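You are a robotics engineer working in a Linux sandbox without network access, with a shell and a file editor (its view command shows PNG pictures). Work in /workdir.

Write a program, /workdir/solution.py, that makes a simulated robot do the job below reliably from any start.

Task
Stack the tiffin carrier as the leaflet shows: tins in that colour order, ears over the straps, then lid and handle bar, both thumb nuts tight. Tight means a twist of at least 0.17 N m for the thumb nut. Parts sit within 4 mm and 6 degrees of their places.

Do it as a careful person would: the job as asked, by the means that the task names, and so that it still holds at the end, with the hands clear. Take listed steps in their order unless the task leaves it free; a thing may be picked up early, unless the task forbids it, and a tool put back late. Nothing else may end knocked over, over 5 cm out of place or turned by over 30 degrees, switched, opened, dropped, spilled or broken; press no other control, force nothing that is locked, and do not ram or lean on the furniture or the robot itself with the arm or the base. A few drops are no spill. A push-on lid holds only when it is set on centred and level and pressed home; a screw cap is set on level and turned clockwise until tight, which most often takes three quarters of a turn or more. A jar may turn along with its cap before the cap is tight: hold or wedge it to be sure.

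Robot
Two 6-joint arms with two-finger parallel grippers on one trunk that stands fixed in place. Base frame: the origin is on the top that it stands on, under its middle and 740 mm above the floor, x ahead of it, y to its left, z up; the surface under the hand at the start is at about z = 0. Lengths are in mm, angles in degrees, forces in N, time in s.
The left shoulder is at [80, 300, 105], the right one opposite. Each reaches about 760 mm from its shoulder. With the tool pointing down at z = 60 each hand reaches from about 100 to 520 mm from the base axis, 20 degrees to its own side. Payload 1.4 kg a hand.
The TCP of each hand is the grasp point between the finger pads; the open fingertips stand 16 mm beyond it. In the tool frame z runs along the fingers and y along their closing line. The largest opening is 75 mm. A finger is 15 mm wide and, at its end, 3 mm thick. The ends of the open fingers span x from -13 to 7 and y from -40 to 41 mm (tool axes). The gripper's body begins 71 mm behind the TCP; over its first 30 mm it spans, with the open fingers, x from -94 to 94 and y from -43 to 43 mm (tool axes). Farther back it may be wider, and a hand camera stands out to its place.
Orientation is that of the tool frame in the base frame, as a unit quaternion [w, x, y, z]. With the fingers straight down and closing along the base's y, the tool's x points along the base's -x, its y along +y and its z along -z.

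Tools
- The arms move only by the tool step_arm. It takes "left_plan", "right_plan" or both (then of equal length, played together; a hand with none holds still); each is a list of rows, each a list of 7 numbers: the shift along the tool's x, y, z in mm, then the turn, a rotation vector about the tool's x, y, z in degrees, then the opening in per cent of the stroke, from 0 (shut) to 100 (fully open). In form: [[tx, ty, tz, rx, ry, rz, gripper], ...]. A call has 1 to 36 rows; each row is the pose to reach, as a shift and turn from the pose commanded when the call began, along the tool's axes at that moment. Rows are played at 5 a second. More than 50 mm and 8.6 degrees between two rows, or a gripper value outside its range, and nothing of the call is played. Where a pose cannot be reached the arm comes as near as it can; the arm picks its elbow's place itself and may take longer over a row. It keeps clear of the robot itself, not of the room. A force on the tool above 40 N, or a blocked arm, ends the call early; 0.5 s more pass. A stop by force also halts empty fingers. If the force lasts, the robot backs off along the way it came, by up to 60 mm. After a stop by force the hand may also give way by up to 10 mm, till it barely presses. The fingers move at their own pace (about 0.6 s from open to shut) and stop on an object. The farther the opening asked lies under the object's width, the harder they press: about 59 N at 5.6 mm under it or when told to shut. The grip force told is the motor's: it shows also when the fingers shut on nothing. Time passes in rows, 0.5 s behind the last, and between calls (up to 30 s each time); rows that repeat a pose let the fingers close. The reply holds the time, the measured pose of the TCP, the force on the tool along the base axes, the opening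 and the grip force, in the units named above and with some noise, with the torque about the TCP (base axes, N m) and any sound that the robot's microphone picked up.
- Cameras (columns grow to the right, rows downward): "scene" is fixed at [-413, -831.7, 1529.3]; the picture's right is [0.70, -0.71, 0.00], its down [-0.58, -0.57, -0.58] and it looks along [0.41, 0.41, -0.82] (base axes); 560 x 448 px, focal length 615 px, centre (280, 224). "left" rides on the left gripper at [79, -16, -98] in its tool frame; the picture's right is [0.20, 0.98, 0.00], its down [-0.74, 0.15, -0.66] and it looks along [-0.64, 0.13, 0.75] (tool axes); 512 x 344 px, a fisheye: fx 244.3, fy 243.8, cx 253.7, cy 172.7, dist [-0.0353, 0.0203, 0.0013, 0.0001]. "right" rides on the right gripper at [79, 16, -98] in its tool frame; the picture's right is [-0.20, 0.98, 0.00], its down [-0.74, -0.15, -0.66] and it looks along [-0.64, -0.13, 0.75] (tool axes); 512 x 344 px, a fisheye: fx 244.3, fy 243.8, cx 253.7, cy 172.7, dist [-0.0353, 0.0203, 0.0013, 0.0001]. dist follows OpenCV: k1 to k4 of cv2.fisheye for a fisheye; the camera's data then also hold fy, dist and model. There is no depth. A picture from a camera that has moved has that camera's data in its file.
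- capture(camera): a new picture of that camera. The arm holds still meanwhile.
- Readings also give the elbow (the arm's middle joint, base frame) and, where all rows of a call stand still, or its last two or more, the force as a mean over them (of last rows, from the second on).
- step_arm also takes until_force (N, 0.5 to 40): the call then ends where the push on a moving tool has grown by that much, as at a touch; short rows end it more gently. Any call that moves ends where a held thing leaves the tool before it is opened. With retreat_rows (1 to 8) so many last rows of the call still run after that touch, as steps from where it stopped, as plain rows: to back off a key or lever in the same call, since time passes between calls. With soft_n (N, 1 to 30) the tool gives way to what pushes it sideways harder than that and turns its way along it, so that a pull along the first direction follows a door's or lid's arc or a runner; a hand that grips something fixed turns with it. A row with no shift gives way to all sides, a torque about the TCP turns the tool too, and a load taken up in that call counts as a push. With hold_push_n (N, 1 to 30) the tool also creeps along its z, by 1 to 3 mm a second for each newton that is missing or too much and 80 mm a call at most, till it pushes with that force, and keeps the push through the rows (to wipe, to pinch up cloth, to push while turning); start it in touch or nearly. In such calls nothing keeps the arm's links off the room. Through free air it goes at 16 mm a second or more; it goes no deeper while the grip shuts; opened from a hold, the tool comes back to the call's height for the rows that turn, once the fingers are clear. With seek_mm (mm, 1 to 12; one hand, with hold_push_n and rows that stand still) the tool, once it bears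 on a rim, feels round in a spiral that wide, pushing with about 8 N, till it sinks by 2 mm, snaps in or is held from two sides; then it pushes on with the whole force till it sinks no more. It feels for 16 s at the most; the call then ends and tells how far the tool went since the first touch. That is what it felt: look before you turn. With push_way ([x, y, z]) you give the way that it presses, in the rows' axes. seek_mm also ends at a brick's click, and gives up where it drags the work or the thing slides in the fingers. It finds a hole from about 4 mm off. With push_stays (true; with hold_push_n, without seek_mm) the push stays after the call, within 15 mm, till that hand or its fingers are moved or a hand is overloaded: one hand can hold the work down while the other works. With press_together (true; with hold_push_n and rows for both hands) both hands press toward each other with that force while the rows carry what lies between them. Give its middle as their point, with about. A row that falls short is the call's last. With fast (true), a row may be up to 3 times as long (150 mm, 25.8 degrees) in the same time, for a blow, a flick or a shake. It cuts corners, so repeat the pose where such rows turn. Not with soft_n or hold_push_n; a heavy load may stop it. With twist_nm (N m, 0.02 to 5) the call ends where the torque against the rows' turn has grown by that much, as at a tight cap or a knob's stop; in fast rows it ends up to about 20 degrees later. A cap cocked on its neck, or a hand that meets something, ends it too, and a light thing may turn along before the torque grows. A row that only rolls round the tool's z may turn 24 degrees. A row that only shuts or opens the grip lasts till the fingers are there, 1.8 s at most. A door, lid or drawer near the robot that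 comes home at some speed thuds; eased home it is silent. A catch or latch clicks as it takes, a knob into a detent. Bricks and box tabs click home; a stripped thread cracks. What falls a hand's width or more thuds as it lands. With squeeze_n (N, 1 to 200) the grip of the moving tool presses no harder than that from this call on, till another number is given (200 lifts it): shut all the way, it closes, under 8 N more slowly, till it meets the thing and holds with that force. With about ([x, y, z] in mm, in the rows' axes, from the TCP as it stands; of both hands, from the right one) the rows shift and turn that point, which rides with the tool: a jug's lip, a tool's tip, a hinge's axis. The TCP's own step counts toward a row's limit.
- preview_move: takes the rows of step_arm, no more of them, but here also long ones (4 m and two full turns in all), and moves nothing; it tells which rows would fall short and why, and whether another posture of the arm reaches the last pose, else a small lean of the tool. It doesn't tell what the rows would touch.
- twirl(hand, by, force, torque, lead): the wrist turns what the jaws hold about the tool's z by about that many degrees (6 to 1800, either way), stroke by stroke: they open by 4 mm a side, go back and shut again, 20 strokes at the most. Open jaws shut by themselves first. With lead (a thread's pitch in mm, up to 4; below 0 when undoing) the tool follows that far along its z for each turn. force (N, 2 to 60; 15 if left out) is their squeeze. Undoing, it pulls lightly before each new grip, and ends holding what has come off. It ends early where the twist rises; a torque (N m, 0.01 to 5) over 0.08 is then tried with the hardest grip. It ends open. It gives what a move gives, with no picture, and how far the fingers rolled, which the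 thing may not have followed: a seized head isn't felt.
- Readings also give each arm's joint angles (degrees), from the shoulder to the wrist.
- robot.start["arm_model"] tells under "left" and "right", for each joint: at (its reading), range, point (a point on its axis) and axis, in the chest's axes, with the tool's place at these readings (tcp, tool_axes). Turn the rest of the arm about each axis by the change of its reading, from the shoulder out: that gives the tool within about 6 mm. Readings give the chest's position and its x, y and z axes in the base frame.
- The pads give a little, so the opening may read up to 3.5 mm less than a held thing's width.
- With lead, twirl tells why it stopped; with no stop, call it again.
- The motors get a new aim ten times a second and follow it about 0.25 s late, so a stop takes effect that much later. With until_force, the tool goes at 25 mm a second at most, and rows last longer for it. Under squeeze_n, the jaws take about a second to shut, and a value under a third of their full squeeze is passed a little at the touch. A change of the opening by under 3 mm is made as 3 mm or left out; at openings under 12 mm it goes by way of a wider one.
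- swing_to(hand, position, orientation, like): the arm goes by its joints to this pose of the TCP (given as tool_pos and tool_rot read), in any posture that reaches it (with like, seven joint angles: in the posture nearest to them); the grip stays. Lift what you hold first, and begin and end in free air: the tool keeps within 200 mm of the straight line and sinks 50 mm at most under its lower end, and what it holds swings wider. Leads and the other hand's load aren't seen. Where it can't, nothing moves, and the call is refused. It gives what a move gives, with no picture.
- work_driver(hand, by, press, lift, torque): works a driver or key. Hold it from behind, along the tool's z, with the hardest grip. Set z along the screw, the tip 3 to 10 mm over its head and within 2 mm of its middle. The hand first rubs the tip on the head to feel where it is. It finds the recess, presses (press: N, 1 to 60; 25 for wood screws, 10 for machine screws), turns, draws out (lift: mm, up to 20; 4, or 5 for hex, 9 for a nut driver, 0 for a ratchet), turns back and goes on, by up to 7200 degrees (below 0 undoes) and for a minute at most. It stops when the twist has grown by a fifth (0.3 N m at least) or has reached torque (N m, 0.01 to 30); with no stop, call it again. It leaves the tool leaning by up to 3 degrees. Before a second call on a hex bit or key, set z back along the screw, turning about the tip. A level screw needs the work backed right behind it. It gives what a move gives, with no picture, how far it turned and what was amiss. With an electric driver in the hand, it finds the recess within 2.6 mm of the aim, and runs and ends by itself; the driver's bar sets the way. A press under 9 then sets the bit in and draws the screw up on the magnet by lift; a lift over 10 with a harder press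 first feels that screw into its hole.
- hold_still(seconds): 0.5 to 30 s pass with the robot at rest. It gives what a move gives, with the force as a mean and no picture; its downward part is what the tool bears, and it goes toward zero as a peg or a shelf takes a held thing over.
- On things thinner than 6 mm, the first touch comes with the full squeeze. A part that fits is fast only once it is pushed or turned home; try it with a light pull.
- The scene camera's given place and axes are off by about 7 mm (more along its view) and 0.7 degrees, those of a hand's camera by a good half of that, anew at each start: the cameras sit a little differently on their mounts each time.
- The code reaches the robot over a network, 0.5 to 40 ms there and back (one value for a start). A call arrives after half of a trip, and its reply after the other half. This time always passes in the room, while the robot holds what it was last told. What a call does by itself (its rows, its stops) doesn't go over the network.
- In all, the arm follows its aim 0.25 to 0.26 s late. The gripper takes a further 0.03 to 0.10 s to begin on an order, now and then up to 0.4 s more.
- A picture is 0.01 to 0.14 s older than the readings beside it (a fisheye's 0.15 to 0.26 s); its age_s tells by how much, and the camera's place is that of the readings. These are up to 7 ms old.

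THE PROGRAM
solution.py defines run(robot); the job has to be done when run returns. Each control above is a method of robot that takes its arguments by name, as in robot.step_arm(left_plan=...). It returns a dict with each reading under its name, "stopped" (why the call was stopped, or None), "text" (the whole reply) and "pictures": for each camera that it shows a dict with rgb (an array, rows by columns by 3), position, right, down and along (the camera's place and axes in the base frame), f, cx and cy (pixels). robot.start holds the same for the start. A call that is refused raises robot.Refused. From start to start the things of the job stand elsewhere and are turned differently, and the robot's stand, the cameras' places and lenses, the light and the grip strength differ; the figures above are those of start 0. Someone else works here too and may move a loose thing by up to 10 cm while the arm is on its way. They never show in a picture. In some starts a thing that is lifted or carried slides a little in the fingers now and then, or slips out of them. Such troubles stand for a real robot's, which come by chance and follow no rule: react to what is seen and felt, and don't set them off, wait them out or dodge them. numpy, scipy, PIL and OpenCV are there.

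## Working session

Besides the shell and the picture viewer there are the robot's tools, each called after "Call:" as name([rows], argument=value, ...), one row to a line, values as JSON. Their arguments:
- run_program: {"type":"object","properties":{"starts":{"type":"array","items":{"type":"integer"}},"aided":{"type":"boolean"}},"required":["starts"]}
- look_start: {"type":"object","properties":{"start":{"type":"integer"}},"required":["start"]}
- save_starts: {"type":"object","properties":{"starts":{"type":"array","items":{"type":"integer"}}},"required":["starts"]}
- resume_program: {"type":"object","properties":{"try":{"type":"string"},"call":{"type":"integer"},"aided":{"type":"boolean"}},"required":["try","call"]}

Start 0 reads:
clock: 0.0
left_tool_pos: [398.9, 294.8, 118.8]
left_tool_rot: [-0.003, -0.002, 1.0, -0.005]
left_contact_force: [-1.0, -0.7, 0.5]
left_torque: [-0.01, -0.04, -0.02]
left_gripper_width: 74.9
left_finger_force: 0.1
left_joint angles: [0.5, 25.2, 0.0, 75.2, 79.9, 89.4, 0.7]
left_elbow: [192.1, 299.1, 344.1]
right_tool_pos: [399.2, -294.5, 122.3]
right_tool_rot: [-0.007, 0.001, 1.0, 0.005]
right_contact_force: [0.5, -0.2, -0.3]
right_torque: [0.0, -0.06, 0.02]
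right_gripper_width: 74.9
right_finger_force: 0.2
right_joint angles: [0.6, 25.8, 0.0, 73.5, 81.4, 89.4, 0.7]
right_elbow: [195.1, -299.0, 343.1]
chest position: [-0.1, -0.1, 105.1]
chest axes: [[1.0, 0.0, 0.0], [0.0, 1.0, 0.0], [0.0, 0.0, 1.0]]
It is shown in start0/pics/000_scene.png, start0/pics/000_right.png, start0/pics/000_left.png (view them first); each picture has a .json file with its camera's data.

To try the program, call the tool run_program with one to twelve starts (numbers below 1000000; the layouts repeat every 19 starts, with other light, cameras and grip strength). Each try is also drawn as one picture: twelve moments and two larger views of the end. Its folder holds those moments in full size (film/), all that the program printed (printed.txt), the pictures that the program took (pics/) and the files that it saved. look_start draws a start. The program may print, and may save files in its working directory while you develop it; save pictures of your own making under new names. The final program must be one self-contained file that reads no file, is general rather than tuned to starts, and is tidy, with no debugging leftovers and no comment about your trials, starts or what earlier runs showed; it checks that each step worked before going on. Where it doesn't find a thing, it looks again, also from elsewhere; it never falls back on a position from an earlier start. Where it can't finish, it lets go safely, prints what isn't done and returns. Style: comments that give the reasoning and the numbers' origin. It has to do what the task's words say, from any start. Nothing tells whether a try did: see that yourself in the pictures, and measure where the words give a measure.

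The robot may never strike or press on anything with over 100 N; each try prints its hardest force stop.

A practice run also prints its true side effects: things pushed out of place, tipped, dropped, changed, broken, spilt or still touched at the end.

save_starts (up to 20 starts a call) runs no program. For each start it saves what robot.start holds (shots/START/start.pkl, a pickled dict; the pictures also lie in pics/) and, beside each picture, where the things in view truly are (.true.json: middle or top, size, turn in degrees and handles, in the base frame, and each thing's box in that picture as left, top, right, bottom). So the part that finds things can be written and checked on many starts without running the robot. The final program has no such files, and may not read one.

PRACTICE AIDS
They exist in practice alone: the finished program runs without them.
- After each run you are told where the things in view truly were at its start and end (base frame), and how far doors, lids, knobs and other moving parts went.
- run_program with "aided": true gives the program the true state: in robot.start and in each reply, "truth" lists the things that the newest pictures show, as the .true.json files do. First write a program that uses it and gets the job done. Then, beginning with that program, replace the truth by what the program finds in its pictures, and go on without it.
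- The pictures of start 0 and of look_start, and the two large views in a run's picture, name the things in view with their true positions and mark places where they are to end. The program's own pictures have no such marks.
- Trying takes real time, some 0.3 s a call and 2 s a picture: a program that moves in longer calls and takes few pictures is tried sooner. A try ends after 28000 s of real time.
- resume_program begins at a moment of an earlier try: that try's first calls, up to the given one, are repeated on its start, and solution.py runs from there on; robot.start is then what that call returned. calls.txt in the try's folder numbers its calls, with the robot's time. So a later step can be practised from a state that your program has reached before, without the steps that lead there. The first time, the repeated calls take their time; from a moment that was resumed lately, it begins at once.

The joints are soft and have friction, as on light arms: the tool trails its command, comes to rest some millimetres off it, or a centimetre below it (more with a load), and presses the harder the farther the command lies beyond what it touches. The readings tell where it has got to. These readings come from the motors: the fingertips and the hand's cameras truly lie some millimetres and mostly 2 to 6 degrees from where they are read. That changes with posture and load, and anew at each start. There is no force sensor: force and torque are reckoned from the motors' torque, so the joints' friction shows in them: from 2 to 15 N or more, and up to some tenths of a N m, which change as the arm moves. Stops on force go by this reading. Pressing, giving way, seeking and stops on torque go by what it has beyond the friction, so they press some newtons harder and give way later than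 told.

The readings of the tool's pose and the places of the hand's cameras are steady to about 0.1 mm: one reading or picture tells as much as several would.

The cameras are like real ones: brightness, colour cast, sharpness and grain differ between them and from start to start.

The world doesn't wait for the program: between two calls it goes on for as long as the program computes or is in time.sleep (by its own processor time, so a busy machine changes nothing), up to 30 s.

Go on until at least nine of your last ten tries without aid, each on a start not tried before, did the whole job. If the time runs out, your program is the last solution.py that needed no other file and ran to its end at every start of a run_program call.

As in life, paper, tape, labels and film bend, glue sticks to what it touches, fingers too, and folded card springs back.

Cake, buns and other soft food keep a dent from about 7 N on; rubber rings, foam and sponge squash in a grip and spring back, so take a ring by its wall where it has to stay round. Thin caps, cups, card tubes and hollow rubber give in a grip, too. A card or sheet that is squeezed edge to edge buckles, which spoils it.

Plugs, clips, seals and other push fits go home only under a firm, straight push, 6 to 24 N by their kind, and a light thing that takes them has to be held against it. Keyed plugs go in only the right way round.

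```bash
cd /workdir && ls -laR . | head -50 && for f in start0/pics/*.json; do echo $f; cat $f; echo; done; nproc; free -g; python3 -c "import cv2, numpy, scipy; print(cv2.__version__, numpy.__version__, scipy.__version__)"; pip list 2>/dev/null
```

```text
.:
total 16
drwxr-xr-x  4 agent agent 4096 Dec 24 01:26 .
drwxr-xr-x 22 root  root  4096 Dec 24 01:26 ..
drwxr-xr-x  2 agent agent 4096 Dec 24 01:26 pics
drwxr-xr-x  3 agent agent 4096 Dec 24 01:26 start0

./pics:
total 8
drwxr-xr-x 2 agent agent 4096 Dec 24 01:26 .
drwxr-xr-x 4 agent agent 4096 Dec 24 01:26 ..

./start0:
total 12
drwxr-xr-x 3 agent agent 4096 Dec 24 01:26 .
drwxr-xr-x 4 agent agent 4096 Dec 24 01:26 ..
drwxr-xr-x 2 agent agent 4096 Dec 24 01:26 pics

./start0/pics:
total 924
drwxr-xr-x 2 agent agent   4096 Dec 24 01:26 .
drwxr-xr-x 3 agent agent   4096 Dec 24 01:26 ..
-rw-r--r-- 1 agent agent    272 Jan  1  1970 000_left.json
-rw-r--r-- 1 agent agent 258294 Jan  1  1970 000_left.png
-rw-r--r-- 1 agent agent    270 Jan  1  1970 000_right.json
-rw-r--r-- 1 agent agent 265826 Jan  1  1970 000_right.png
-rw-r--r-- 1 agent agent    195 Jan  1  1970 000_scene.json
-rw-r--r-- 1 agent agent 395679 Jan  1  1970 000_scene.png
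start0/pics/000_left.json
{"position": [320.4, 278.3, 217.7], "right": [-0.2068, 0.9783, -0.0094], "down": [0.7419, 0.1631, 0.6504], "along": [0.6378, 0.1275, -0.7596], "f": 244.3, "cx": 253.7, "cy": 172.7, "fy": 243.8, "dist": [-0.0353, 0.0203, 0.0013, 0.0001], "model": "fisheye", "age_s": 0.197}
start0/pics/000_right.json
{"position": [321.8, -278.5, 221.4], "right": [0.2044, 0.9788, 0.0065], "down": [0.748, -0.1604, 0.6441], "along": [0.6315, -0.1268, -0.765], "f": 244.3, "cx": 253.7, "cy": 172.7, "fy": 243.8, "dist": [-0.0353, 0.0203, 0.0013, 0.0001], "model": "fisheye", "age_s": 0.19}
start0/pics/000_scene.json
{"position": [-413.0, -831.7, 1529.3], "right": [0.7, -0.7141, 0.0], "down": [-0.5822, -0.5707, -0.5792], "along": [0.4136, 0.4054, -0.8152], "f": 615.4, "cx": 280.0, "cy": 224.0, "age_s": 0.069}
2
               total        used        free      shared  buff/cache   available
Mem:               3           0           3           0           0           3
Swap:              0           0           0
4.12.0 2.3.5 1.16.1
```

View /workdir/start0/pics/000_scene.png

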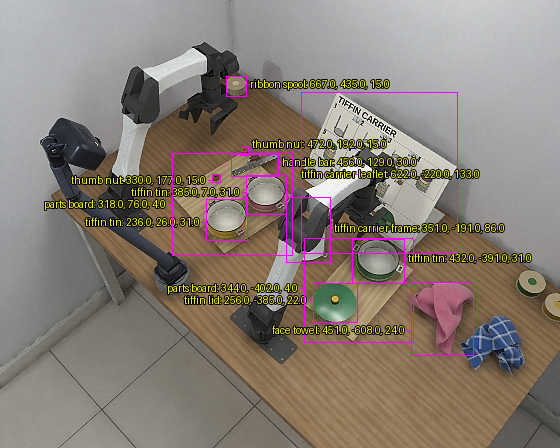

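View /workdir/start0/pics/000_right.png

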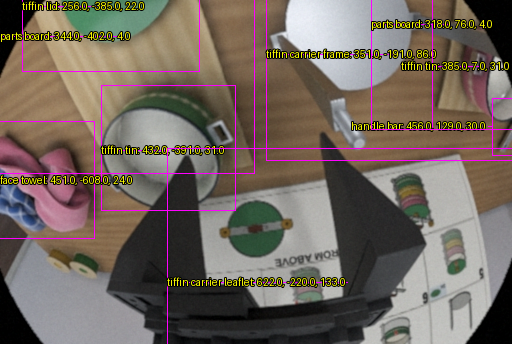

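View /workdir/start0/pics/000_left.png

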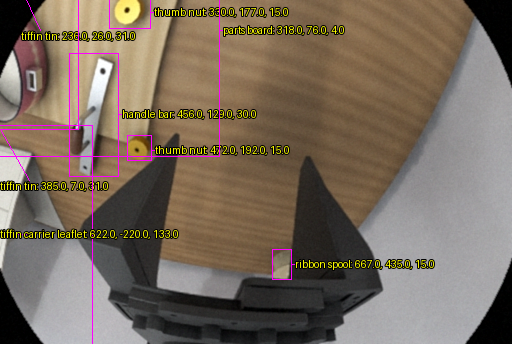

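Call:
save_starts(starts=[0,1,2,3,4,5,6,7,8,9,10,11,12,13,14,15,16,17,18,19])

```text
shots/0: start.pkl, pics/000_scene.true.json, pics/000_right.true.json, pics/000_left.true.json
shots/1: start.pkl, pics/000_scene.true.json, pics/000_right.true.json, pics/000_left.true.json
shots/2: start.pkl, pics/000_scene.true.json, pics/000_right.true.json, pics/000_left.true.json
shots/3: start.pkl, pics/000_scene.true.json, pics/000_right.true.json, pics/000_left.true.json
shots/4: start.pkl, pics/000_scene.true.json, pics/000_right.true.json, pics/000_left.true.json
shots/5: start.pkl, pics/000_scene.true.json, pics/000_right.true.json, pics/000_left.true.json
shots/6: start.pkl, pics/000_scene.true.json, pics/000_right.true.json, pics/000_left.true.json
shots/7: start.pkl, pics/000_scene.true.json, pics/000_right.true.json, pics/000_left.true.json
shots/8: start.pkl, pics/000_scene.true.json, pics/000_right.true.json, pics/000_left.true.json
shots/9: start.pkl, pics/000_scene.true.json, pics/000_right.true.json, pics/000_left.true.json
shots/10: start.pkl, pics/000_scene.true.json, pics/000_right.true.json, pics/000_left.true.json
shots/11: start.pkl, pics/000_scene.true.json, pics/000_right.true.json, pics/000_left.true.json
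shots/12: start.pkl, pics/000_scene.true.json, pics/000_right.true.json, pics/000_left.true.json
shots/13: start.pkl, pics/000_scene.true.json, pics/000_right.true.json, pics/000_left.true.json
shots/14: start.pkl, pics/000_scene.true.json, pics/000_right.true.json, pics/000_left.true.json
shots/15: start.pkl, pics/000_scene.true.json, pics/000_right.true.json, pics/000_left.true.json
shots/16: start.pkl, pics/000_scene.true.json, pics/000_right.true.json, pics/000_left.true.json
shots/17: start.pkl, pics/000_scene.true.json, pics/000_right.true.json, pics/000_left.true.json
shots/18: start.pkl, pics/000_scene.true.json, pics/000_right.true.json, pics/000_left.true.json
shots/19: start.pkl, pics/000_scene.true.json, pics/000_right.true.json, pics/000_left.true.json
```

```bash
cd /workdir && ls shots/0/pics; cat shots/0/pics/000_scene.true.json; echo; python3 -c "
import pickle
d=pickle.load(open('shots/0/start.pkl','rb'))
for k,v in d.items():
    if k=='pictures':
        for c,p in v.items(): print(c,{a:(b if a!='rgb' else b.shape) for a,b in p.items()})
    else: print(repr(k),v)
"
```

```text
000_left.json
000_left.png
000_left.true.json
000_right.json
000_right.png
000_right.true.json
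000_scene.json
000_scene.png
000_scene.true.json
{"time_s": 0.0, "things": [{"name": "tiffin carrier frame", "centre": [351.0, -191.0, 86.0], "size": [153.0, 126.0, 173.0], "yaw": -84.0, "tilt": 0, "foot_top_z": [0.0, 173.0], "box": [286, 197, 330, 262]}, {"name": "tiffin tin", "centre": [432.0, -391.0, 31.0], "size": [150.0, 120.0, 45.0], "yaw": 103.0, "tilt": 0, "foot_top_z": [8.0, 53.0], "box": [352, 239, 404, 283]}, {"name": "tiffin tin", "centre": [236.0, 26.0, 31.0], "size": [150.0, 120.0, 45.0], "yaw": -97.0, "tilt": 0, "foot_top_z": [8.0, 53.0], "box": [206, 199, 247, 240]}, {"name": "tiffin tin", "centre": [385.0, 7.0, 31.0], "size": [150.0, 120.0, 45.0], "yaw": -97.0, "tilt": 0, "foot_top_z": [8.0, 53.0], "box": [246, 175, 286, 214]}, {"name": "tiffin lid", "centre": [256.0, -385.0, 22.0], "size": [120.0, 120.0, 27.0], "yaw": 64.0, "tilt": 0, "foot_top_z": [8.0, 35.0], "box": [313, 283, 357, 322]}, {"name": "handle bar", "centre": [456.0, 129.0, 30.0], "size": [160.0, 18.0, 44.0], "yaw": 162.0, "tilt": 0, "foot_top_z": [8.0, 52.0], "box": [231, 154, 278, 176]}, {"name": "thumb nut", "centre": [330.0, 177.0, 15.0], "size": [25.0, 25.0, 14.0], "yaw": 58.0, "tilt": 0, "foot_top_z": [8.0, 22.0], "box": [212, 174, 220, 182]}, {"name": "thumb nut", "centre": [472.0, 192.0, 15.0], "size": [25.0, 25.0, 14.0], "yaw": -29.0, "tilt": 0, "foot_top_z": [8.0, 22.0], "box": [241, 147, 248, 155]}, {"name": "parts board", "centre": [344.0, -402.0, 4.0], "size": [170.0, 290.0, 8.0], "yaw": -87.0, "tilt": 0, "foot_top_z": [0.0, 8.0], "box": [304, 238, 413, 342]}, {"name": "tiffin carrier leaflet", "centre": [622.0, -220.0, 133.0], "size": [420.0, 193.0, 265.0], "yaw": -90.0, "tilt": 0, "foot_top_z": [0.0, 265.0], "box": [301, 92, 457, 253]}, {"name": "parts board", "centre": [318.0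, 76.0, 4.0], "size": [280.0, 290.0, 8.0], "yaw": -97.0, "tilt": 0, "foot_top_z": [0.0, 8.0], "box": [172, 153, 292, 255]}, {"name": "ribbon spool", "centre": [667.0, 435.0, 15.0], "size": [72.0, 72.0, 29.0], "yaw": 90.0, "tilt": 0, "foot_top_z": [0.0, 29.0], "box": [226, 76, 246, 96]}, {"name": "face towel", "centre": [451.0, -608.0, 24.0], "corners": [[399.0, -538.0, 28.0], [351.0, -703.0, 4.0], [539.0, -634.0, 15.0], [481.0, -547.0, 22.0]], "top_z": 58.0, "own_corners": [[440.0, -542.0, 18.0], [481.0, -619.0, 3.0], [481.0, -547.0, 22.0], [351.0, -703.0, 4.0]], "lies_open": 0.24, "box": [411, 282, 473, 355]}]}
'stopped' None
'text' clock: 0.0
left_tool_pos: [398.9, 294.8, 118.8]
left_tool_rot: [-0.003, -0.002, 1.0, -0.005]
left_contact_force: [-1.0, -0.7, 0.5]
left_torque: [-0.01, -0.04, -0.02]
left_gripper_width: 74.9
left_finger_force: 0.1
left_joint angles: [0.5, 25.2, 0.0, 75.2, 79.9, 89.4, 0.7]
left_elbow: [192.1, 299.1, 344.1]
right_tool_pos: [399.2, -294.5, 122.3]
right_tool_rot: [-0.007, 0.001, 1.0, 0.005]
right_contact_force: [0.5, -0.2, -0.3]
right_torque: [0.0, -0.06, 0.02]
right_gripper_width: 74.9
right_finger_force: 0.2
right_joint angles: [0.6, 25.8, 0.0, 73.5, 81.4, 89.4, 0.7]
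right_elbow: [195.1, -299.0, 343.1]
chest position: [-0.1, -0.1, 105.1]
chest axes: [[1.0, 0.0, 0.0], [0.0, 1.0, 0.0], [0.0, 0.0, 1.0]]
'clock' 0.0
'left_tool_pos' [398.9, 294.8, 118.8]
'left_tool_rot' [-0.003, -0.002, 1.0, -0.005]
'left_contact_force' [-1.0, -0.7, 0.5]
'left_torque' [-0.01, -0.04, -0.02]
'left_gripper_width' 74.9
'left_finger_force' 0.1
'left_joint angles' [0.5, 25.2, 0.0, 75.2, 79.9, 89.4, 0.7]
'left_elbow' [192.1, 299.1, 344.1]
'right_tool_pos' [399.2, -294.5, 122.3]
'right_tool_rot' [-0.007, 0.001, 1.0, 0.005]
'right_contact_force' [0.5, -0.2, -0.3]
'right_torque' [0.0, -0.06, 0.02]
'right_gripper_width' 74.9
'right_finger_force' 0.2
'right_joint angles' [0.6, 25.8, 0.0, 73.5, 81.4, 89.4, 0.7]
'right_elbow' [195.1, -299.0, 343.1]
'chest position' [-0.1, -0.1, 105.1]
'chest axes' [[1.0, 0.0, 0.0], [0.0, 1.0, 0.0], [0.0, 0.0, 1.0]]
scene {'position': array([-413. , -831.7, 1529.3]), 'right': array([ 0.7   , -0.7141,  0.    ]), 'down': array([-0.5822, -0.5707, -0.5792]), 'along': array([ 0.4136,  0.4054, -0.8152]), 'f': 615.4, 'cx': 280.0, 'cy': 224.0, 'age_s': 0.069, 'rgb': (448, 560, 3)}
right {'position': array([ 321.8, -278.5,  221.4]), 'right': array([0.2044, 0.9788, 0.0065]), 'down': array([ 0.748 , -0.1604,  0.6441]), 'along': array([ 0.6315, -0.1268, -0.765 ]), 'f': 244.3, 'cx': 253.7, 'cy': 172.7, 'fy': 243.8, 'dist': array([-0.0353,  0.0203,  0.0013,  0.0001]), 'model': 'fisheye', 'age_s': 0.19, 'rgb': (344, 512, 3)}
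left {'position': array([320.4, 278.3, 217.7]), 'right': array([-0.2068,  0.9783, -0.0094]), 'down': array([0.7419, 0.1631, 0.6504]), 'along': array([ 0.6378,  0.1275, -0.7596]), 'f': 244.3, 'cx': 253.7, 'cy': 172.7, 'fy': 243.8, 'dist': array([-0.0353,  0.0203,  0.0013,  0.0001]), 'model': 'fisheye', 'age_s': 0.197, 'rgb': (344, 512, 3)}
'arm_model' {'left': {'at': [0.48, 25.15, 0.0, 75.23, 79.89, 89.38, 0.68], 'range': [[-148.0, 173.0], [-88.0, 118.0], [0.0, 0.0], [2.0, 175.0], [-88.0, 88.0], [2.0, 178.0], [-118.0, 118.0]], 'point': [[60.0, 300.0, -40.9], [80.0, 299.8, 0.0], [80.0, 299.8, 0.0], [192.2, 298.9, 239.0], [444.0, 296.7, 253.9], [483.1, 296.4, 179.7], [443.5, 296.4, 144.6]], 'axis': [[0.0, 0.0, -1.0], [0.0084, 1.0, 0.0], [0.0, 0.0, 0.0], [0.0084, 1.0, 0.0], [0.0084, 1.0, 0.0], [1.0, -0.0084, -0.0046], [0.0047, 0.0108, 0.9999]], 'slides': [False, False, False, False, False, False, False], 'tcp': [398.9, 294.8, 13.8], 'tool_axes': [[-1.0, -0.0034, 0.0048], [-0.0034, 0.9999, -0.0108], [-0.0047, -0.0108, -0.9999]]}, 'right': {'at': [0.57, 25.82, 0.0, 73.52, 81.43, 89.43, 0.68], 'range': [[-148.0, 173.0], [-88.0, 118.0], [0.0, 0.0], [2.0, 175.0], [-88.0, 88.0], [2.0, 178.0], [-118.0, 118.0]], 'point': [[60.0, -300.0, -40.9], [80.0, -299.8, 0.0], [80.0, -299.8, 0.0], [195.0, -298.6, 237.7], [446.5, -296.1, 257.1], [485.0, -295.8, 182.6], [445.0, -295.8, 147.8]], 'axis': [[0.0, 0.0, 1.0], [-0.0099, 1.0, 0.0], [0.0, 0.0, 0.0], [-0.0099, 1.0, 0.0], [-0.0099, 1.0, 0.0], [-0.9999, -0.0099, 0.0135], [-0.0136, 0.0099, -0.9999]], 'slides': [False, False, False, False, False, False, False], 'tcp': [399.2, -294.4, 17.4], 'tool_axes': [[-0.9999, 0.002, 0.0136], [0.0022, 1.0, 0.0098], [-0.0136, 0.0099, -0.9999]]}}
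```

```bash
cd /workdir && mkdir -p dev && cat > dev/ov.py <<'E'
import pickle,json,numpy as np,cv2
ims=[]
for s in range(20):
    d=pickle.load(open(f'shots/{s}/start.pkl','rb'))
    T={}
    print('---',s,d['pictures']['scene']['position'],d['pictures']['scene']['f'],d['pictures']['scene']['rgb'].shape,d['left_tool_pos'],d['right_tool_pos'],d['pictures']['left']['f'],d['pictures']['right']['f'])
    seen=set()
    for c in ['scene','left','right']:
        for t in json.load(open(f'shots/{s}/pics/000_{c}.true.json'))['things']:
            k=(t['name'],tuple(t['centre']))
            if k in seen: continue
            seen.add(k)
            print('  ',c[0],t['name'],t['centre'],t.get('size'),t.get('yaw'))
    im=d['pictures']['scene']['rgb'][...,::-1].copy()
    cv2.putText(im,str(s),(5,20),0,0.7,(0,0,255),2)
    ims.append(im)
for k in range(0,20,6):
    sub=ims[k:k+6]
    while len(sub)<6: sub.append(np.zeros_like(ims[0]))
    cv2.imwrite(f'dev/ov{k}.png',np.vstack([np.hstack(sub[:3]),np.hstack(sub[3:])]))
E
python3 dev/ov.py | grep -v "towel\|spool" | cut -c1-150
```

```text
--- 0 [-413.  -831.7 1529.3] 615.4 (448, 560, 3) [398.9, 294.8, 118.8] [399.2, -294.5, 122.3] 244.3 244.3
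   s tiffin carrier frame [351.0, -191.0, 86.0] [153.0, 126.0, 173.0] -84.0
   s tiffin tin [432.0, -391.0, 31.0] [150.0, 120.0, 45.0] 103.0
   s tiffin tin [236.0, 26.0, 31.0] [150.0, 120.0, 45.0] -97.0
   s tiffin tin [385.0, 7.0, 31.0] [150.0, 120.0, 45.0] -97.0
   s tiffin lid [256.0, -385.0, 22.0] [120.0, 120.0, 27.0] 64.0
   s handle bar [456.0, 129.0, 30.0] [160.0, 18.0, 44.0] 162.0
   s thumb nut [330.0, 177.0, 15.0] [25.0, 25.0, 14.0] 58.0
   s thumb nut [472.0, 192.0, 15.0] [25.0, 25.0, 14.0] -29.0
   s parts board [344.0, -402.0, 4.0] [170.0, 290.0, 8.0] -87.0
   s tiffin carrier leaflet [622.0, -220.0, 133.0] [420.0, 193.0, 265.0] -90.0
   s parts board [318.0, 76.0, 4.0] [280.0, 290.0, 8.0] -97.0
--- 1 [-164.5  323.4  898.4] 557.3 (448, 560, 3) [399.9, 294.8, 111.6] [397.7, -295.1, 121.4] 244.3 244.3
   s tiffin carrier frame [339.0, -197.0, 86.0] [153.0, 126.0, 173.0] 156.0
   s tiffin tin [369.0, -407.0, 31.0] [150.0, 120.0, 45.0] -88.0
   s tiffin tin [192.0, 18.0, 31.0] [150.0, 120.0, 45.0] 97.0
   s tiffin tin [379.0, 7.0, 31.0] [150.0, 120.0, 45.0] -90.0
   s tiffin lid [176.0, -427.0, 22.0] [120.0, 120.0, 27.0] -167.0
   s handle bar [441.0, 192.0, 30.0] [160.0, 18.0, 44.0] -85.0
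   s thumb nut [276.0, 214.0, 11.0] [25.0, 25.0, 14.0] 4.0
   s thumb nut [341.0, 221.0, 12.0] [25.0, 25.0, 14.0] -6.0
   s tiffin carrier leaflet [575.0, -213.0, 133.0] [420.0, 193.0, 265.0] -89.0
   s parts board [294.0, -409.0, 4.0] [170.0, 290.0, 8.0] -88.0
   s parts board [304.0, 67.0, 4.0] [280.0, 290.0, 8.0] -90.0
--- 2 [-161.8  529.9  764.8] 485.2 (448, 560, 3) [399.2, 294.7, 115.8] [399.7, -295.5, 121.2] 244.3 244.3
   s tiffin carrier frame [343.0, -36.0, 86.0] [153.0, 126.0, 173.0] 44.0
   s tiffin tin [419.0, -298.0, 31.0] [150.0, 120.0, 45.0] 91.0
   s tiffin tin [240.0, 159.0, 31.0] [150.0, 120.0, 45.0] 96.0
   s tiffin tin [429.0, 168.0, 31.0] [150.0, 120.0, 45.0] -88.0
   s tiffin lid [235.0, -243.0, 22.0] [120.0, 120.0, 27.0] 78.0
   s handle bar [350.0, 281.0, 30.0] [160.0, 18.0, 44.0] 2.0
   s thumb nut [451.0, 333.0, 15.0] [25.0, 25.0, 14.0] 166.0
   s thumb nut [311.0, 347.0, 15.0] [25.0, 25.0, 14.0] 179.0
   s parts board [337.0, -257.0, 4.0] [170.0, 290.0, 8.0] -92.0
   s parts board [352.0, 226.0, 4.0] [280.0, 290.0, 8.0] -88.0
   s tiffin carrier leaflet [636.0, -43.0, 133.0] [420.0, 193.0, 265.0] -90.0
   s gift napkin [461.0, -628.0, 18.0] None None
--- 3 [ 101.1  203.1 1028.7] 484.3 (448, 560, 3) [396.8, 294.7, 124.6] [397.1, -295.2, 128.8] 244.3 244.3
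   s tiffin carrier frame [404.0, -134.0, 86.0] [153.0, 126.0, 173.0] -159.0
   s tiffin tin [410.0, -384.0, 31.0] [150.0, 120.0, 45.0] 92.0
   s tiffin tin [251.0, 63.0, 31.0] [150.0, 120.0, 45.0] -180.0
   s tiffin tin [411.0, 49.0, 31.0] [150.0, 120.0, 45.0] -91.0
   s tiffin lid [232.0, -312.0, 22.0] [120.0, 120.0, 27.0] 95.0
   s handle bar [339.0, 166.0, 30.0] [160.0, 18.0, 44.0] -1.0
   s thumb nut [364.0, 258.0, 11.0] [25.0, 25.0, 14.0] -27.0
   s thumb nut [430.0, 207.0, 15.0] [25.0, 25.0, 14.0] -3.0
   s parts board [346.0, -338.0, 4.0] [170.0, 290.0, 8.0] -90.0
   s parts board [338.0, 111.0, 4.0] [280.0, 290.0, 8.0] -91.0
   s tiffin carrier leaflet [626.0, -95.0, 133.0] [420.0, 193.0, 265.0] -90.0
--- 4 [-140.4 -969.9  945.3] 615.4 (448, 560, 3) [399.9, 294.4, 113.1] [398.1, -294.9, 120.9] 244.3 244.3
   s tiffin carrier frame [308.0, -139.0, 86.0] [153.0, 126.0, 173.0] -14.0
   s tiffin tin [431.0, -347.0, 31.0] [150.0, 120.0, 45.0] -96.0
   s tiffin tin [242.0, 62.0, 31.0] [150.0, 120.0, 45.0] -91.0
   s tiffin tin [392.0, 60.0, 31.0] [150.0, 120.0, 45.0] -91.0
   s tiffin lid [251.0, -359.0, 22.0] [120.0, 120.0, 27.0] -41.0
   s handle bar [405.0, 250.0, 30.0] [160.0, 18.0, 44.0] 84.0
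   s thumb nut [317.0, 275.0, 12.0] [25.0, 25.0, 14.0] -174.0
   s thumb nut [327.0, 199.0, 15.0] [25.0, 25.0, 14.0] 72.0
   s parts board [357.0, -340.0, 4.0] [170.0, 290.0, 8.0] -96.0
   s parts board [317.0, 121.0, 4.0] [280.0, 290.0, 8.0] -91.0
   s tiffin carrier leaflet [634.0, -167.0, 133.0] [420.0, 193.0, 265.0] -91.0
--- 5 [ -101.3 -1276.3   608.9] 615.4 (448, 560, 3) [398.2, 294.2, 115.9] [398.1, -294.0, 120.5] 244.3 244.3
   s tiffin carrier frame [328.0, -185.0, 86.0] [153.0, 126.0, 173.0] -84.0
   s tiffin tin [375.0, -442.0, 31.0] [150.0, 120.0, 45.0] -178.0
   s tiffin tin [191.0, 10.0, 31.0] [150.0, 120.0, 45.0] 175.0
   s tiffin tin [377.0, 0.0, 31.0] [150.0, 120.0, 45.0] -90.0
   s tiffin lid [183.0, -400.0, 22.0] [120.0, 120.0, 27.0] 4.0
   s handle bar [257.0, 216.0, 29.0] [160.0, 18.0, 44.0] -87.0
   s thumb nut [326.0, 163.0, 15.0] [25.0, 25.0, 14.0] 128.0
   s thumb nut [423.0, 143.0, 15.0] [25.0, 25.0, 14.0] -22.0
   s tiffin carrier leaflet [575.0, -213.0, 133.0] [420.0, 193.0, 265.0] -92.0
   s parts board [296.0, -415.0, 4.0] [170.0, 290.0, 8.0] -89.0
   s parts board [302.0, 60.0, 4.0] [280.0, 290.0, 8.0] -90.0
--- 6 [-265.6 -848.5 1092.7] 615.4 (448, 560, 3) [391.9, 295.0, 117.6] [399.0, -294.0, 121.2] 244.3 244.3
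   s tiffin carrier frame [295.0, -204.0, 86.0] [153.0, 126.0, 173.0] -80.0
   s tiffin tin [393.0, -406.0, 31.0] [150.0, 120.0, 45.0] -90.0
   s tiffin tin [232.0, 3.0, 31.0] [150.0, 120.0, 45.0] -88.0
   s tiffin tin [377.0, -9.0, 31.0] [150.0, 120.0, 45.0] 88.0
   s tiffin lid [187.0, -431.0, 22.0] [120.0, 120.0, 27.0] 56.0
   s handle bar [267.0, 122.0, 30.0] [160.0, 18.0, 44.0] 4.0
   s thumb nut [409.0, 179.0, 15.0] [25.0, 25.0, 14.0] -96.0
   s thumb nut [308.0, 214.0, 11.0] [25.0, 25.0, 14.0] -64.0
   s parts board [318.0, -407.0, 4.0] [170.0, 290.0, 8.0] -90.0
   s tiffin carrier leaflet [577.0, -195.0, 133.0] [420.0, 193.0, 265.0] -90.0
   s parts board [304.0, 66.0, 4.0] [280.0, 290.0, 8.0] -88.0
--- 7 [ -285.6 -1257.6   398.9] 615.4 (448, 560, 3) [397.4, 294.8, 116.0] [398.4, -294.8, 120.8] 244.3 244.3
   s tiffin carrier frame [413.0, -200.0, 86.0] [153.0, 126.0, 173.0] 6.0
   s tiffin tin [400.0, -440.0, 31.0] [150.0, 120.0, 45.0] 14.0
   s tiffin tin [253.0, 5.0, 31.0] [150.0, 120.0, 45.0] -93.0
   s tiffin tin [403.0, -3.0, 31.0] [150.0, 120.0, 45.0] -93.0
   s tiffin lid [223.0, -422.0, 22.0] [120.0, 120.0, 27.0] 21.0
   s handle bar [335.0, 116.0, 30.0] [160.0, 18.0, 44.0] -3.0
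   s thumb nut [468.0, 201.0, 11.0] [25.0, 25.0, 14.0] -140.0
   s thumb nut [489.0, 115.0, 10.0] [25.0, 25.0, 14.0] -88.0
   s parts board [336.0, -385.0, 4.0] [170.0, 290.0, 8.0] -85.0
   s tiffin carrier leaflet [619.0, -196.0, 133.0] [420.0, 193.0, 265.0] -88.0
   s parts board [331.0, 61.0, 4.0] [280.0, 290.0, 8.0] -93.0
--- 8 [ -51.9  -82.1 1012.3] 557.7 (448, 560, 3) [397.4, 294.8, 114.6] [399.8, -295.1, 119.7] 244.3 244.3
   s tiffin carrier frame [339.0, -55.0, 86.0] [153.0, 126.0, 173.0] 7.0
   s tiffin tin [431.0, -259.0, 31.0] [150.0, 120.0, 45.0] 84.0
   s tiffin tin [271.0, 158.0, 31.0] [150.0, 120.0, 45.0] -94.0
   s tiffin tin [420.0, 148.0, 31.0] [150.0, 120.0, 45.0] -94.0
   s tiffin lid [265.0, -263.0, 22.0] [120.0, 120.0, 27.0] -85.0
   s handle bar [343.0, 291.0, 30.0] [160.0, 18.0, 44.0] -165.0
   s thumb nut [474.0, 293.0, 15.0] [25.0, 25.0, 14.0] -139.0
   s thumb nut [387.0, 359.0, 10.0] [25.0, 25.0, 14.0] 24.0
   s parts board [340.0, -257.0, 4.0] [170.0, 290.0, 8.0] -85.0
   s parts board [350.0, 213.0, 4.0] [280.0, 290.0, 8.0] -94.0
   s tiffin carrier leaflet [623.0, -82.0, 133.0] [420.0, 193.0, 265.0] -91.0
   s gift napkin [461.0, -628.0, 18.0] None None
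--- 9 [   1.4 -450.   899.1] 574.8 (448, 560, 3) [395.9, 294.2, 116.0] [398.3, -294.8, 121.2] 244.3 244.3
   s tiffin carrier frame [290.0, -67.0, 86.0] [153.0, 126.0, 173.0] -3.0
   s tiffin tin [442.0, -262.0, 31.0] [150.0, 120.0, 45.0] -91.0
   s tiffin tin [277.0, 150.0, 31.0] [150.0, 120.0, 45.0] -90.0
   s tiffin tin [427.0, 150.0, 31.0] [150.0, 120.0, 45.0] -90.0
   s tiffin lid [263.0, -258.0, 22.0] [120.0, 120.0, 27.0] 17.0
   s handle bar [352.0, 265.0, 30.0] [160.0, 18.0, 44.0] 0.0
   s thumb nut [476.0, 306.0, 15.0] [25.0, 25.0, 14.0] -108.0
   s thumb nut [311.0, 349.0, 15.0] [25.0, 25.0, 14.0] -176.0
   s parts board [367.0, -261.0, 4.0] [170.0, 290.0, 8.0] -91.0
   s parts board [352.0, 210.0, 4.0] [280.0, 290.0, 8.0] -90.0
   s tiffin carrier leaflet [627.0, -45.0, 133.0] [420.0, 193.0, 265.0] -90.0
   s gift napkin [461.0, -628.0, 18.0] None None
--- 10 [-28.7 521.8 826. ] 563.9 (448, 560, 3) [396.8, 294.7, 115.5] [397.9, -294.6, 121.3] 244.3 244.3
   s tiffin carrier frame [382.0, -47.0, 86.0] [153.0, 126.0, 173.0] 27.0
   s tiffin tin [426.0, -251.0, 31.0] [150.0, 120.0, 45.0] -91.0
   s tiffin tin [236.0, 154.0, 31.0] [150.0, 120.0, 45.0] 26.0
   s tiffin tin [427.0, 150.0, 31.0] [150.0, 120.0, 45.0] -90.0
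   s tiffin lid [249.0, -242.0, 22.0] [120.0, 120.0, 27.0] 179.0
   s handle bar [352.0, 265.0, 30.0] [160.0, 18.0, 44.0] 0.0
   s thumb nut [307.0, 322.0, 15.0] [25.0, 25.0, 14.0] 90.0
   s thumb nut [486.0, 317.0, 15.0] [25.0, 25.0, 14.0] -117.0
   s parts board [351.0, -249.0, 4.0] [170.0, 290.0, 8.0] -91.0
   s parts board [352.0, 210.0, 4.0] [280.0, 290.0, 8.0] -90.0
   s tiffin carrier leaflet [631.0, -64.0, 133.0] [420.0, 193.0, 265.0] -88.0
   s gift napkin [461.0, -628.0, 18.0] None None
--- 11 [-91.6  -4.6 619.4] 237.4 (448, 560, 3) [396.8, 294.6, 109.7] [398.4, -294.0, 119.2] 244.3 244.3
   s tiffin carrier frame [359.0, -141.0, 86.0] [153.0, 126.0, 173.0] 111.0
   s tiffin tin [386.0, -350.0, 31.0] [150.0, 120.0, 45.0] -88.0
   s tiffin tin [227.0, 50.0, 31.0] [150.0, 120.0, 45.0] -90.0
   s tiffin tin [377.0, 50.0, 31.0] [150.0, 120.0, 45.0] -90.0
   s tiffin lid [223.0, -345.0, 22.0] [120.0, 120.0, 27.0] -170.0
   s handle bar [302.0, 165.0, 30.0] [160.0, 18.0, 44.0] 0.0
   s thumb nut [283.0, 259.0, 9.0] [25.0, 25.0, 14.0] -89.0
   s thumb nut [278.0, 215.0, 15.0] [25.0, 25.0, 14.0] -148.0
   s parts board [311.0, -353.0, 4.0] [170.0, 290.0, 8.0] -88.0
   s parts board [302.0, 110.0, 4.0] [280.0, 290.0, 8.0] -90.0
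   s tiffin carrier leaflet [582.0, -120.0, 133.0] [420.0, 193.0, 265.0] -89.0
   s gift napkin [411.0, -728.0, 18.0] None None
--- 12 [-102.  -608.7 1157.6] 615.4 (448, 560, 3) [395.0, 294.8, 119.8] [397.8, -294.6, 120.6] 244.3 244.3
   s tiffin carrier frame [368.0, -53.0, 86.0] [153.0, 126.0, 173.0] -1.0
   s tiffin tin [427.0, -239.0, 31.0] [150.0, 120.0, 45.0] -88.0
   s tiffin tin [273.0, 132.0, 31.0] [150.0, 120.0, 45.0] -94.0
   s tiffin tin [423.0, 122.0, 31.0] [150.0, 120.0, 45.0] -94.0
   s tiffin lid [252.0, -284.0, 22.0] [120.0, 120.0, 27.0] 175.0
   s handle bar [492.0, 291.0, 30.0] [160.0, 18.0, 44.0] 130.0
   s thumb nut [317.0, 284.0, 15.0] [25.0, 25.0, 14.0] -173.0
   s thumb nut [368.0, 323.0, 15.0] [25.0, 25.0, 14.0] -149.0
   s parts board [352.0, -241.0, 4.0] [170.0, 290.0, 8.0] -88.0
   s parts board [352.0, 187.0, 4.0] [280.0, 290.0, 8.0] -94.0
   s tiffin carrier leaflet [623.0, -24.0, 133.0] [420.0, 193.0, 265.0] -89.0
   s gift napkin [461.0, -628.0, 18.0] None None
--- 13 [  48.1   74.6 1065.5] 525.3 (448, 560, 3) [397.9, 293.7, 115.3] [398.8, -295.0, 120.7] 244.3 244.3
   s tiffin carrier frame [318.0, -148.0, 86.0] [153.0, 126.0, 173.0] 22.0
   s tiffin tin [391.0, -351.0, 31.0] [150.0, 120.0, 45.0] -89.0
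   s tiffin tin [175.0, 76.0, 31.0] [150.0, 120.0, 45.0] 173.0
   s tiffin tin [355.0, 64.0, 31.0] [150.0, 120.0, 45.0] -95.0
   s tiffin lid [194.0, -352.0, 22.0] [120.0, 120.0, 27.0] -168.0
   s handle bar [290.0, 185.0, 30.0] [160.0, 18.0, 44.0] -5.0
   s thumb nut [335.0, 223.0, 15.0] [25.0, 25.0, 14.0] 131.0
   s thumb nut [398.0, 274.0, 12.0] [25.0, 25.0, 14.0] 180.0
   s parts board [316.0, -352.0, 4.0] [170.0, 290.0, 8.0] -89.0
   s tiffin carrier leaflet [583.0, -166.0, 133.0] [420.0, 193.0, 265.0] -89.0
   s parts board [285.0, 131.0, 4.0] [280.0, 290.0, 8.0] -95.0
   s gift napkin [411.0, -728.0, 18.0] None None
--- 14 [-156.6 -438.2  819.7] 573.3 (448, 560, 3) [396.8, 294.5, 122.6] [398.7, -295.1, 120.7] 244.3 244.3
   s tiffin carrier frame [382.0, -67.0, 86.0] [153.0, 126.0, 173.0] -91.0
   s tiffin tin [420.0, -255.0, 31.0] [150.0, 120.0, 45.0] -90.0
   s tiffin tin [245.0, 167.0, 31.0] [150.0, 120.0, 45.0] -96.0
   s tiffin tin [394.0, 151.0, 31.0] [150.0, 120.0, 45.0] -96.0
   s tiffin lid [259.0, -265.0, 22.0] [120.0, 120.0, 27.0] 18.0
   s handle bar [407.0, 265.0, 30.0] [160.0, 18.0, 44.0] 177.0
   s thumb nut [309.0, 376.0, 12.0] [25.0, 25.0, 14.0] -2.0
   s thumb nut [430.0, 328.0, 15.0] [25.0, 25.0, 14.0] 78.0
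   s parts board [345.0, -254.0, 4.0] [170.0, 290.0, 8.0] -90.0
   s parts board [326.0, 219.0, 4.0] [280.0, 290.0, 8.0] -96.0
   s tiffin carrier leaflet [611.0, -38.0, 133.0] [420.0, 193.0, 265.0] -91.0
   s gift napkin [461.0, -628.0, 18.0] None None
--- 15 [  -10.2 -1230.8   410.1] 615.4 (448, 560, 3) [395.5, 294.7, 115.6] [398.7, -294.4, 120.4] 244.3 244.3
   s tiffin carrier frame [349.0, -147.0, 86.0] [153.0, 126.0, 173.0] -98.0
   s tiffin tin [409.0, -327.0, 31.0] [150.0, 120.0, 45.0] 3.0
   s tiffin tin [228.0, 91.0, 31.0] [150.0, 120.0, 45.0] -97.0
   s tiffin tin [384.0, 55.0, 31.0] [150.0, 120.0, 45.0] 70.0
   s tiffin lid [241.0, -366.0, 22.0] [120.0, 120.0, 27.0] -177.0
   s handle bar [316.0, 196.0, 30.0] [160.0, 18.0, 44.0] -7.0
   s thumb nut [352.0, 259.0, 15.0] [25.0, 25.0, 14.0] -88.0
   s thumb nut [447.0, 245.0, 15.0] [25.0, 25.0, 14.0] -52.0
   s parts board [347.0, -348.0, 4.0] [170.0, 290.0, 8.0] -90.0
   s parts board [309.0, 141.0, 4.0] [280.0, 290.0, 8.0] -97.0
   s tiffin carrier leaflet [629.0, -156.0, 133.0] [420.0, 193.0, 265.0] -92.0
--- 16 [  72.6  220.1 1010.4] 474.4 (448, 560, 3) [399.9, 295.0, 113.2] [398.2, -294.9, 120.8] 244.3 244.3
   s tiffin carrier frame [297.0, -145.0, 86.0] [153.0, 126.0, 173.0] 34.0
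   s tiffin tin [420.0, -362.0, 31.0] [150.0, 120.0, 45.0] -93.0
   s tiffin tin [256.0, 69.0, 31.0] [150.0, 120.0, 45.0] 3.0
   s tiffin tin [428.0, 52.0, 31.0] [150.0, 120.0, 45.0] -90.0
   s tiffin lid [225.0, -376.0, 22.0] [120.0, 120.0, 27.0] 25.0
   s handle bar [353.0, 168.0, 30.0] [160.0, 18.0, 44.0] 0.0
   s thumb nut [309.0, 225.0, 15.0] [25.0, 25.0, 14.0] 90.0
   s thumb nut [473.0, 209.0, 15.0] [25.0, 25.0, 14.0] 85.0
   s parts board [345.0, -359.0, 4.0] [170.0, 290.0, 8.0] -93.0
   s parts board [353.0, 113.0, 4.0] [280.0, 290.0, 8.0] -90.0
   s tiffin carrier leaflet [624.0, -155.0, 133.0] [420.0, 193.0, 265.0] -93.0
--- 17 [-120.3 -760.3  627.3] 562.6 (448, 560, 3) [397.3, 295.3, 117.9] [398.7, -294.8, 122.7] 244.3 244.3
   s tiffin carrier frame [353.0, -159.0, 86.0] [153.0, 126.0, 173.0] -89.0
   s tiffin tin [420.0, -365.0, 31.0] [150.0, 120.0, 45.0] -96.0
   s tiffin tin [275.0, 62.0, 31.0] [150.0, 120.0, 45.0] -95.0
   s tiffin tin [426.0, 32.0, 31.0] [150.0, 120.0, 45.0] -83.0
   s tiffin lid [236.0, -372.0, 22.0] [120.0, 120.0, 27.0] 51.0
   s handle bar [371.0, 184.0, 30.0] [160.0, 18.0, 44.0] 177.0
   s thumb nut [344.0, 264.0, 11.0] [25.0, 25.0, 14.0] -18.0
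   s thumb nut [388.0, 242.0, 15.0] [25.0, 25.0, 14.0] -26.0
   s parts board [345.0, -357.0, 4.0] [170.0, 290.0, 8.0] -96.0
   s parts board [355.0, 115.0, 4.0] [280.0, 290.0, 8.0] -95.0
   s tiffin carrier leaflet [633.0, -139.0, 133.0] [420.0, 193.0, 265.0] -91.0
--- 18 [-271.4   32.5 1312.8] 615.4 (448, 560, 3) [398.2, 295.5, 121.5] [397.4, -295.0, 126.2] 244.3 244.3
   s tiffin carrier frame [274.0, -149.0, 86.0] [153.0, 126.0, 173.0] 103.0
   s tiffin tin [377.0, -345.0, 31.0] [150.0, 120.0, 45.0] -90.0
   s tiffin tin [189.0, 66.0, 31.0] [150.0, 120.0, 45.0] -95.0
   s tiffin tin [357.0, 37.0, 31.0] [150.0, 120.0, 45.0] 86.0
   s tiffin lid [213.0, -390.0, 22.0] [120.0, 120.0, 27.0] 38.0
   s handle bar [274.0, 174.0, 30.0] [160.0, 18.0, 44.0] -5.0
   s thumb nut [370.0, 235.0, 15.0] [25.0, 25.0, 14.0] -79.0
   s thumb nut [259.0, 268.0, 11.0] [25.0, 25.0, 14.0] -165.0
   s parts board [302.0, -345.0, 4.0] [170.0, 290.0, 8.0] -90.0
   s tiffin carrier leaflet [577.0, -145.0, 133.0] [420.0, 193.0, 265.0] -90.0
   s parts board [269.0, 119.0, 4.0] [280.0, 290.0, 8.0] -95.0
   s gift napkin [411.0, -728.0, 18.0] None None
--- 19 [ -94.3 -336.6 1386.8] 615.4 (448, 560, 3) [399.1, 294.8, 118.7] [399.2, -294.2, 122.4] 244.3 244.3
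   s tiffin carrier frame [351.0, -191.0, 86.0] [153.0, 126.0, 173.0] -84.0
   s tiffin tin [432.0, -391.0, 31.0] [150.0, 120.0, 45.0] 103.0
   s tiffin tin [236.0, 26.0, 31.0] [150.0, 120.0, 45.0] -97.0
   s tiffin tin [385.0, 7.0, 31.0] [150.0, 120.0, 45.0] -97.0
   s tiffin lid [256.0, -385.0, 22.0] [120.0, 120.0, 27.0] 64.0
   s handle bar [456.0, 129.0, 30.0] [160.0, 18.0, 44.0] 162.0
   s thumb nut [330.0, 177.0, 15.0] [25.0, 25.0, 14.0] 58.0
   s thumb nut [472.0, 192.0, 15.0] [25.0, 25.0, 14.0] -29.0
   s parts board [344.0, -402.0, 4.0] [170.0, 290.0, 8.0] -87.0
   s tiffin carrier leaflet [622.0, -220.0, 133.0] [420.0, 193.0, 265.0] -90.0
   s parts board [318.0, 76.0, 4.0] [280.0, 290.0, 8.0] -97.0
```

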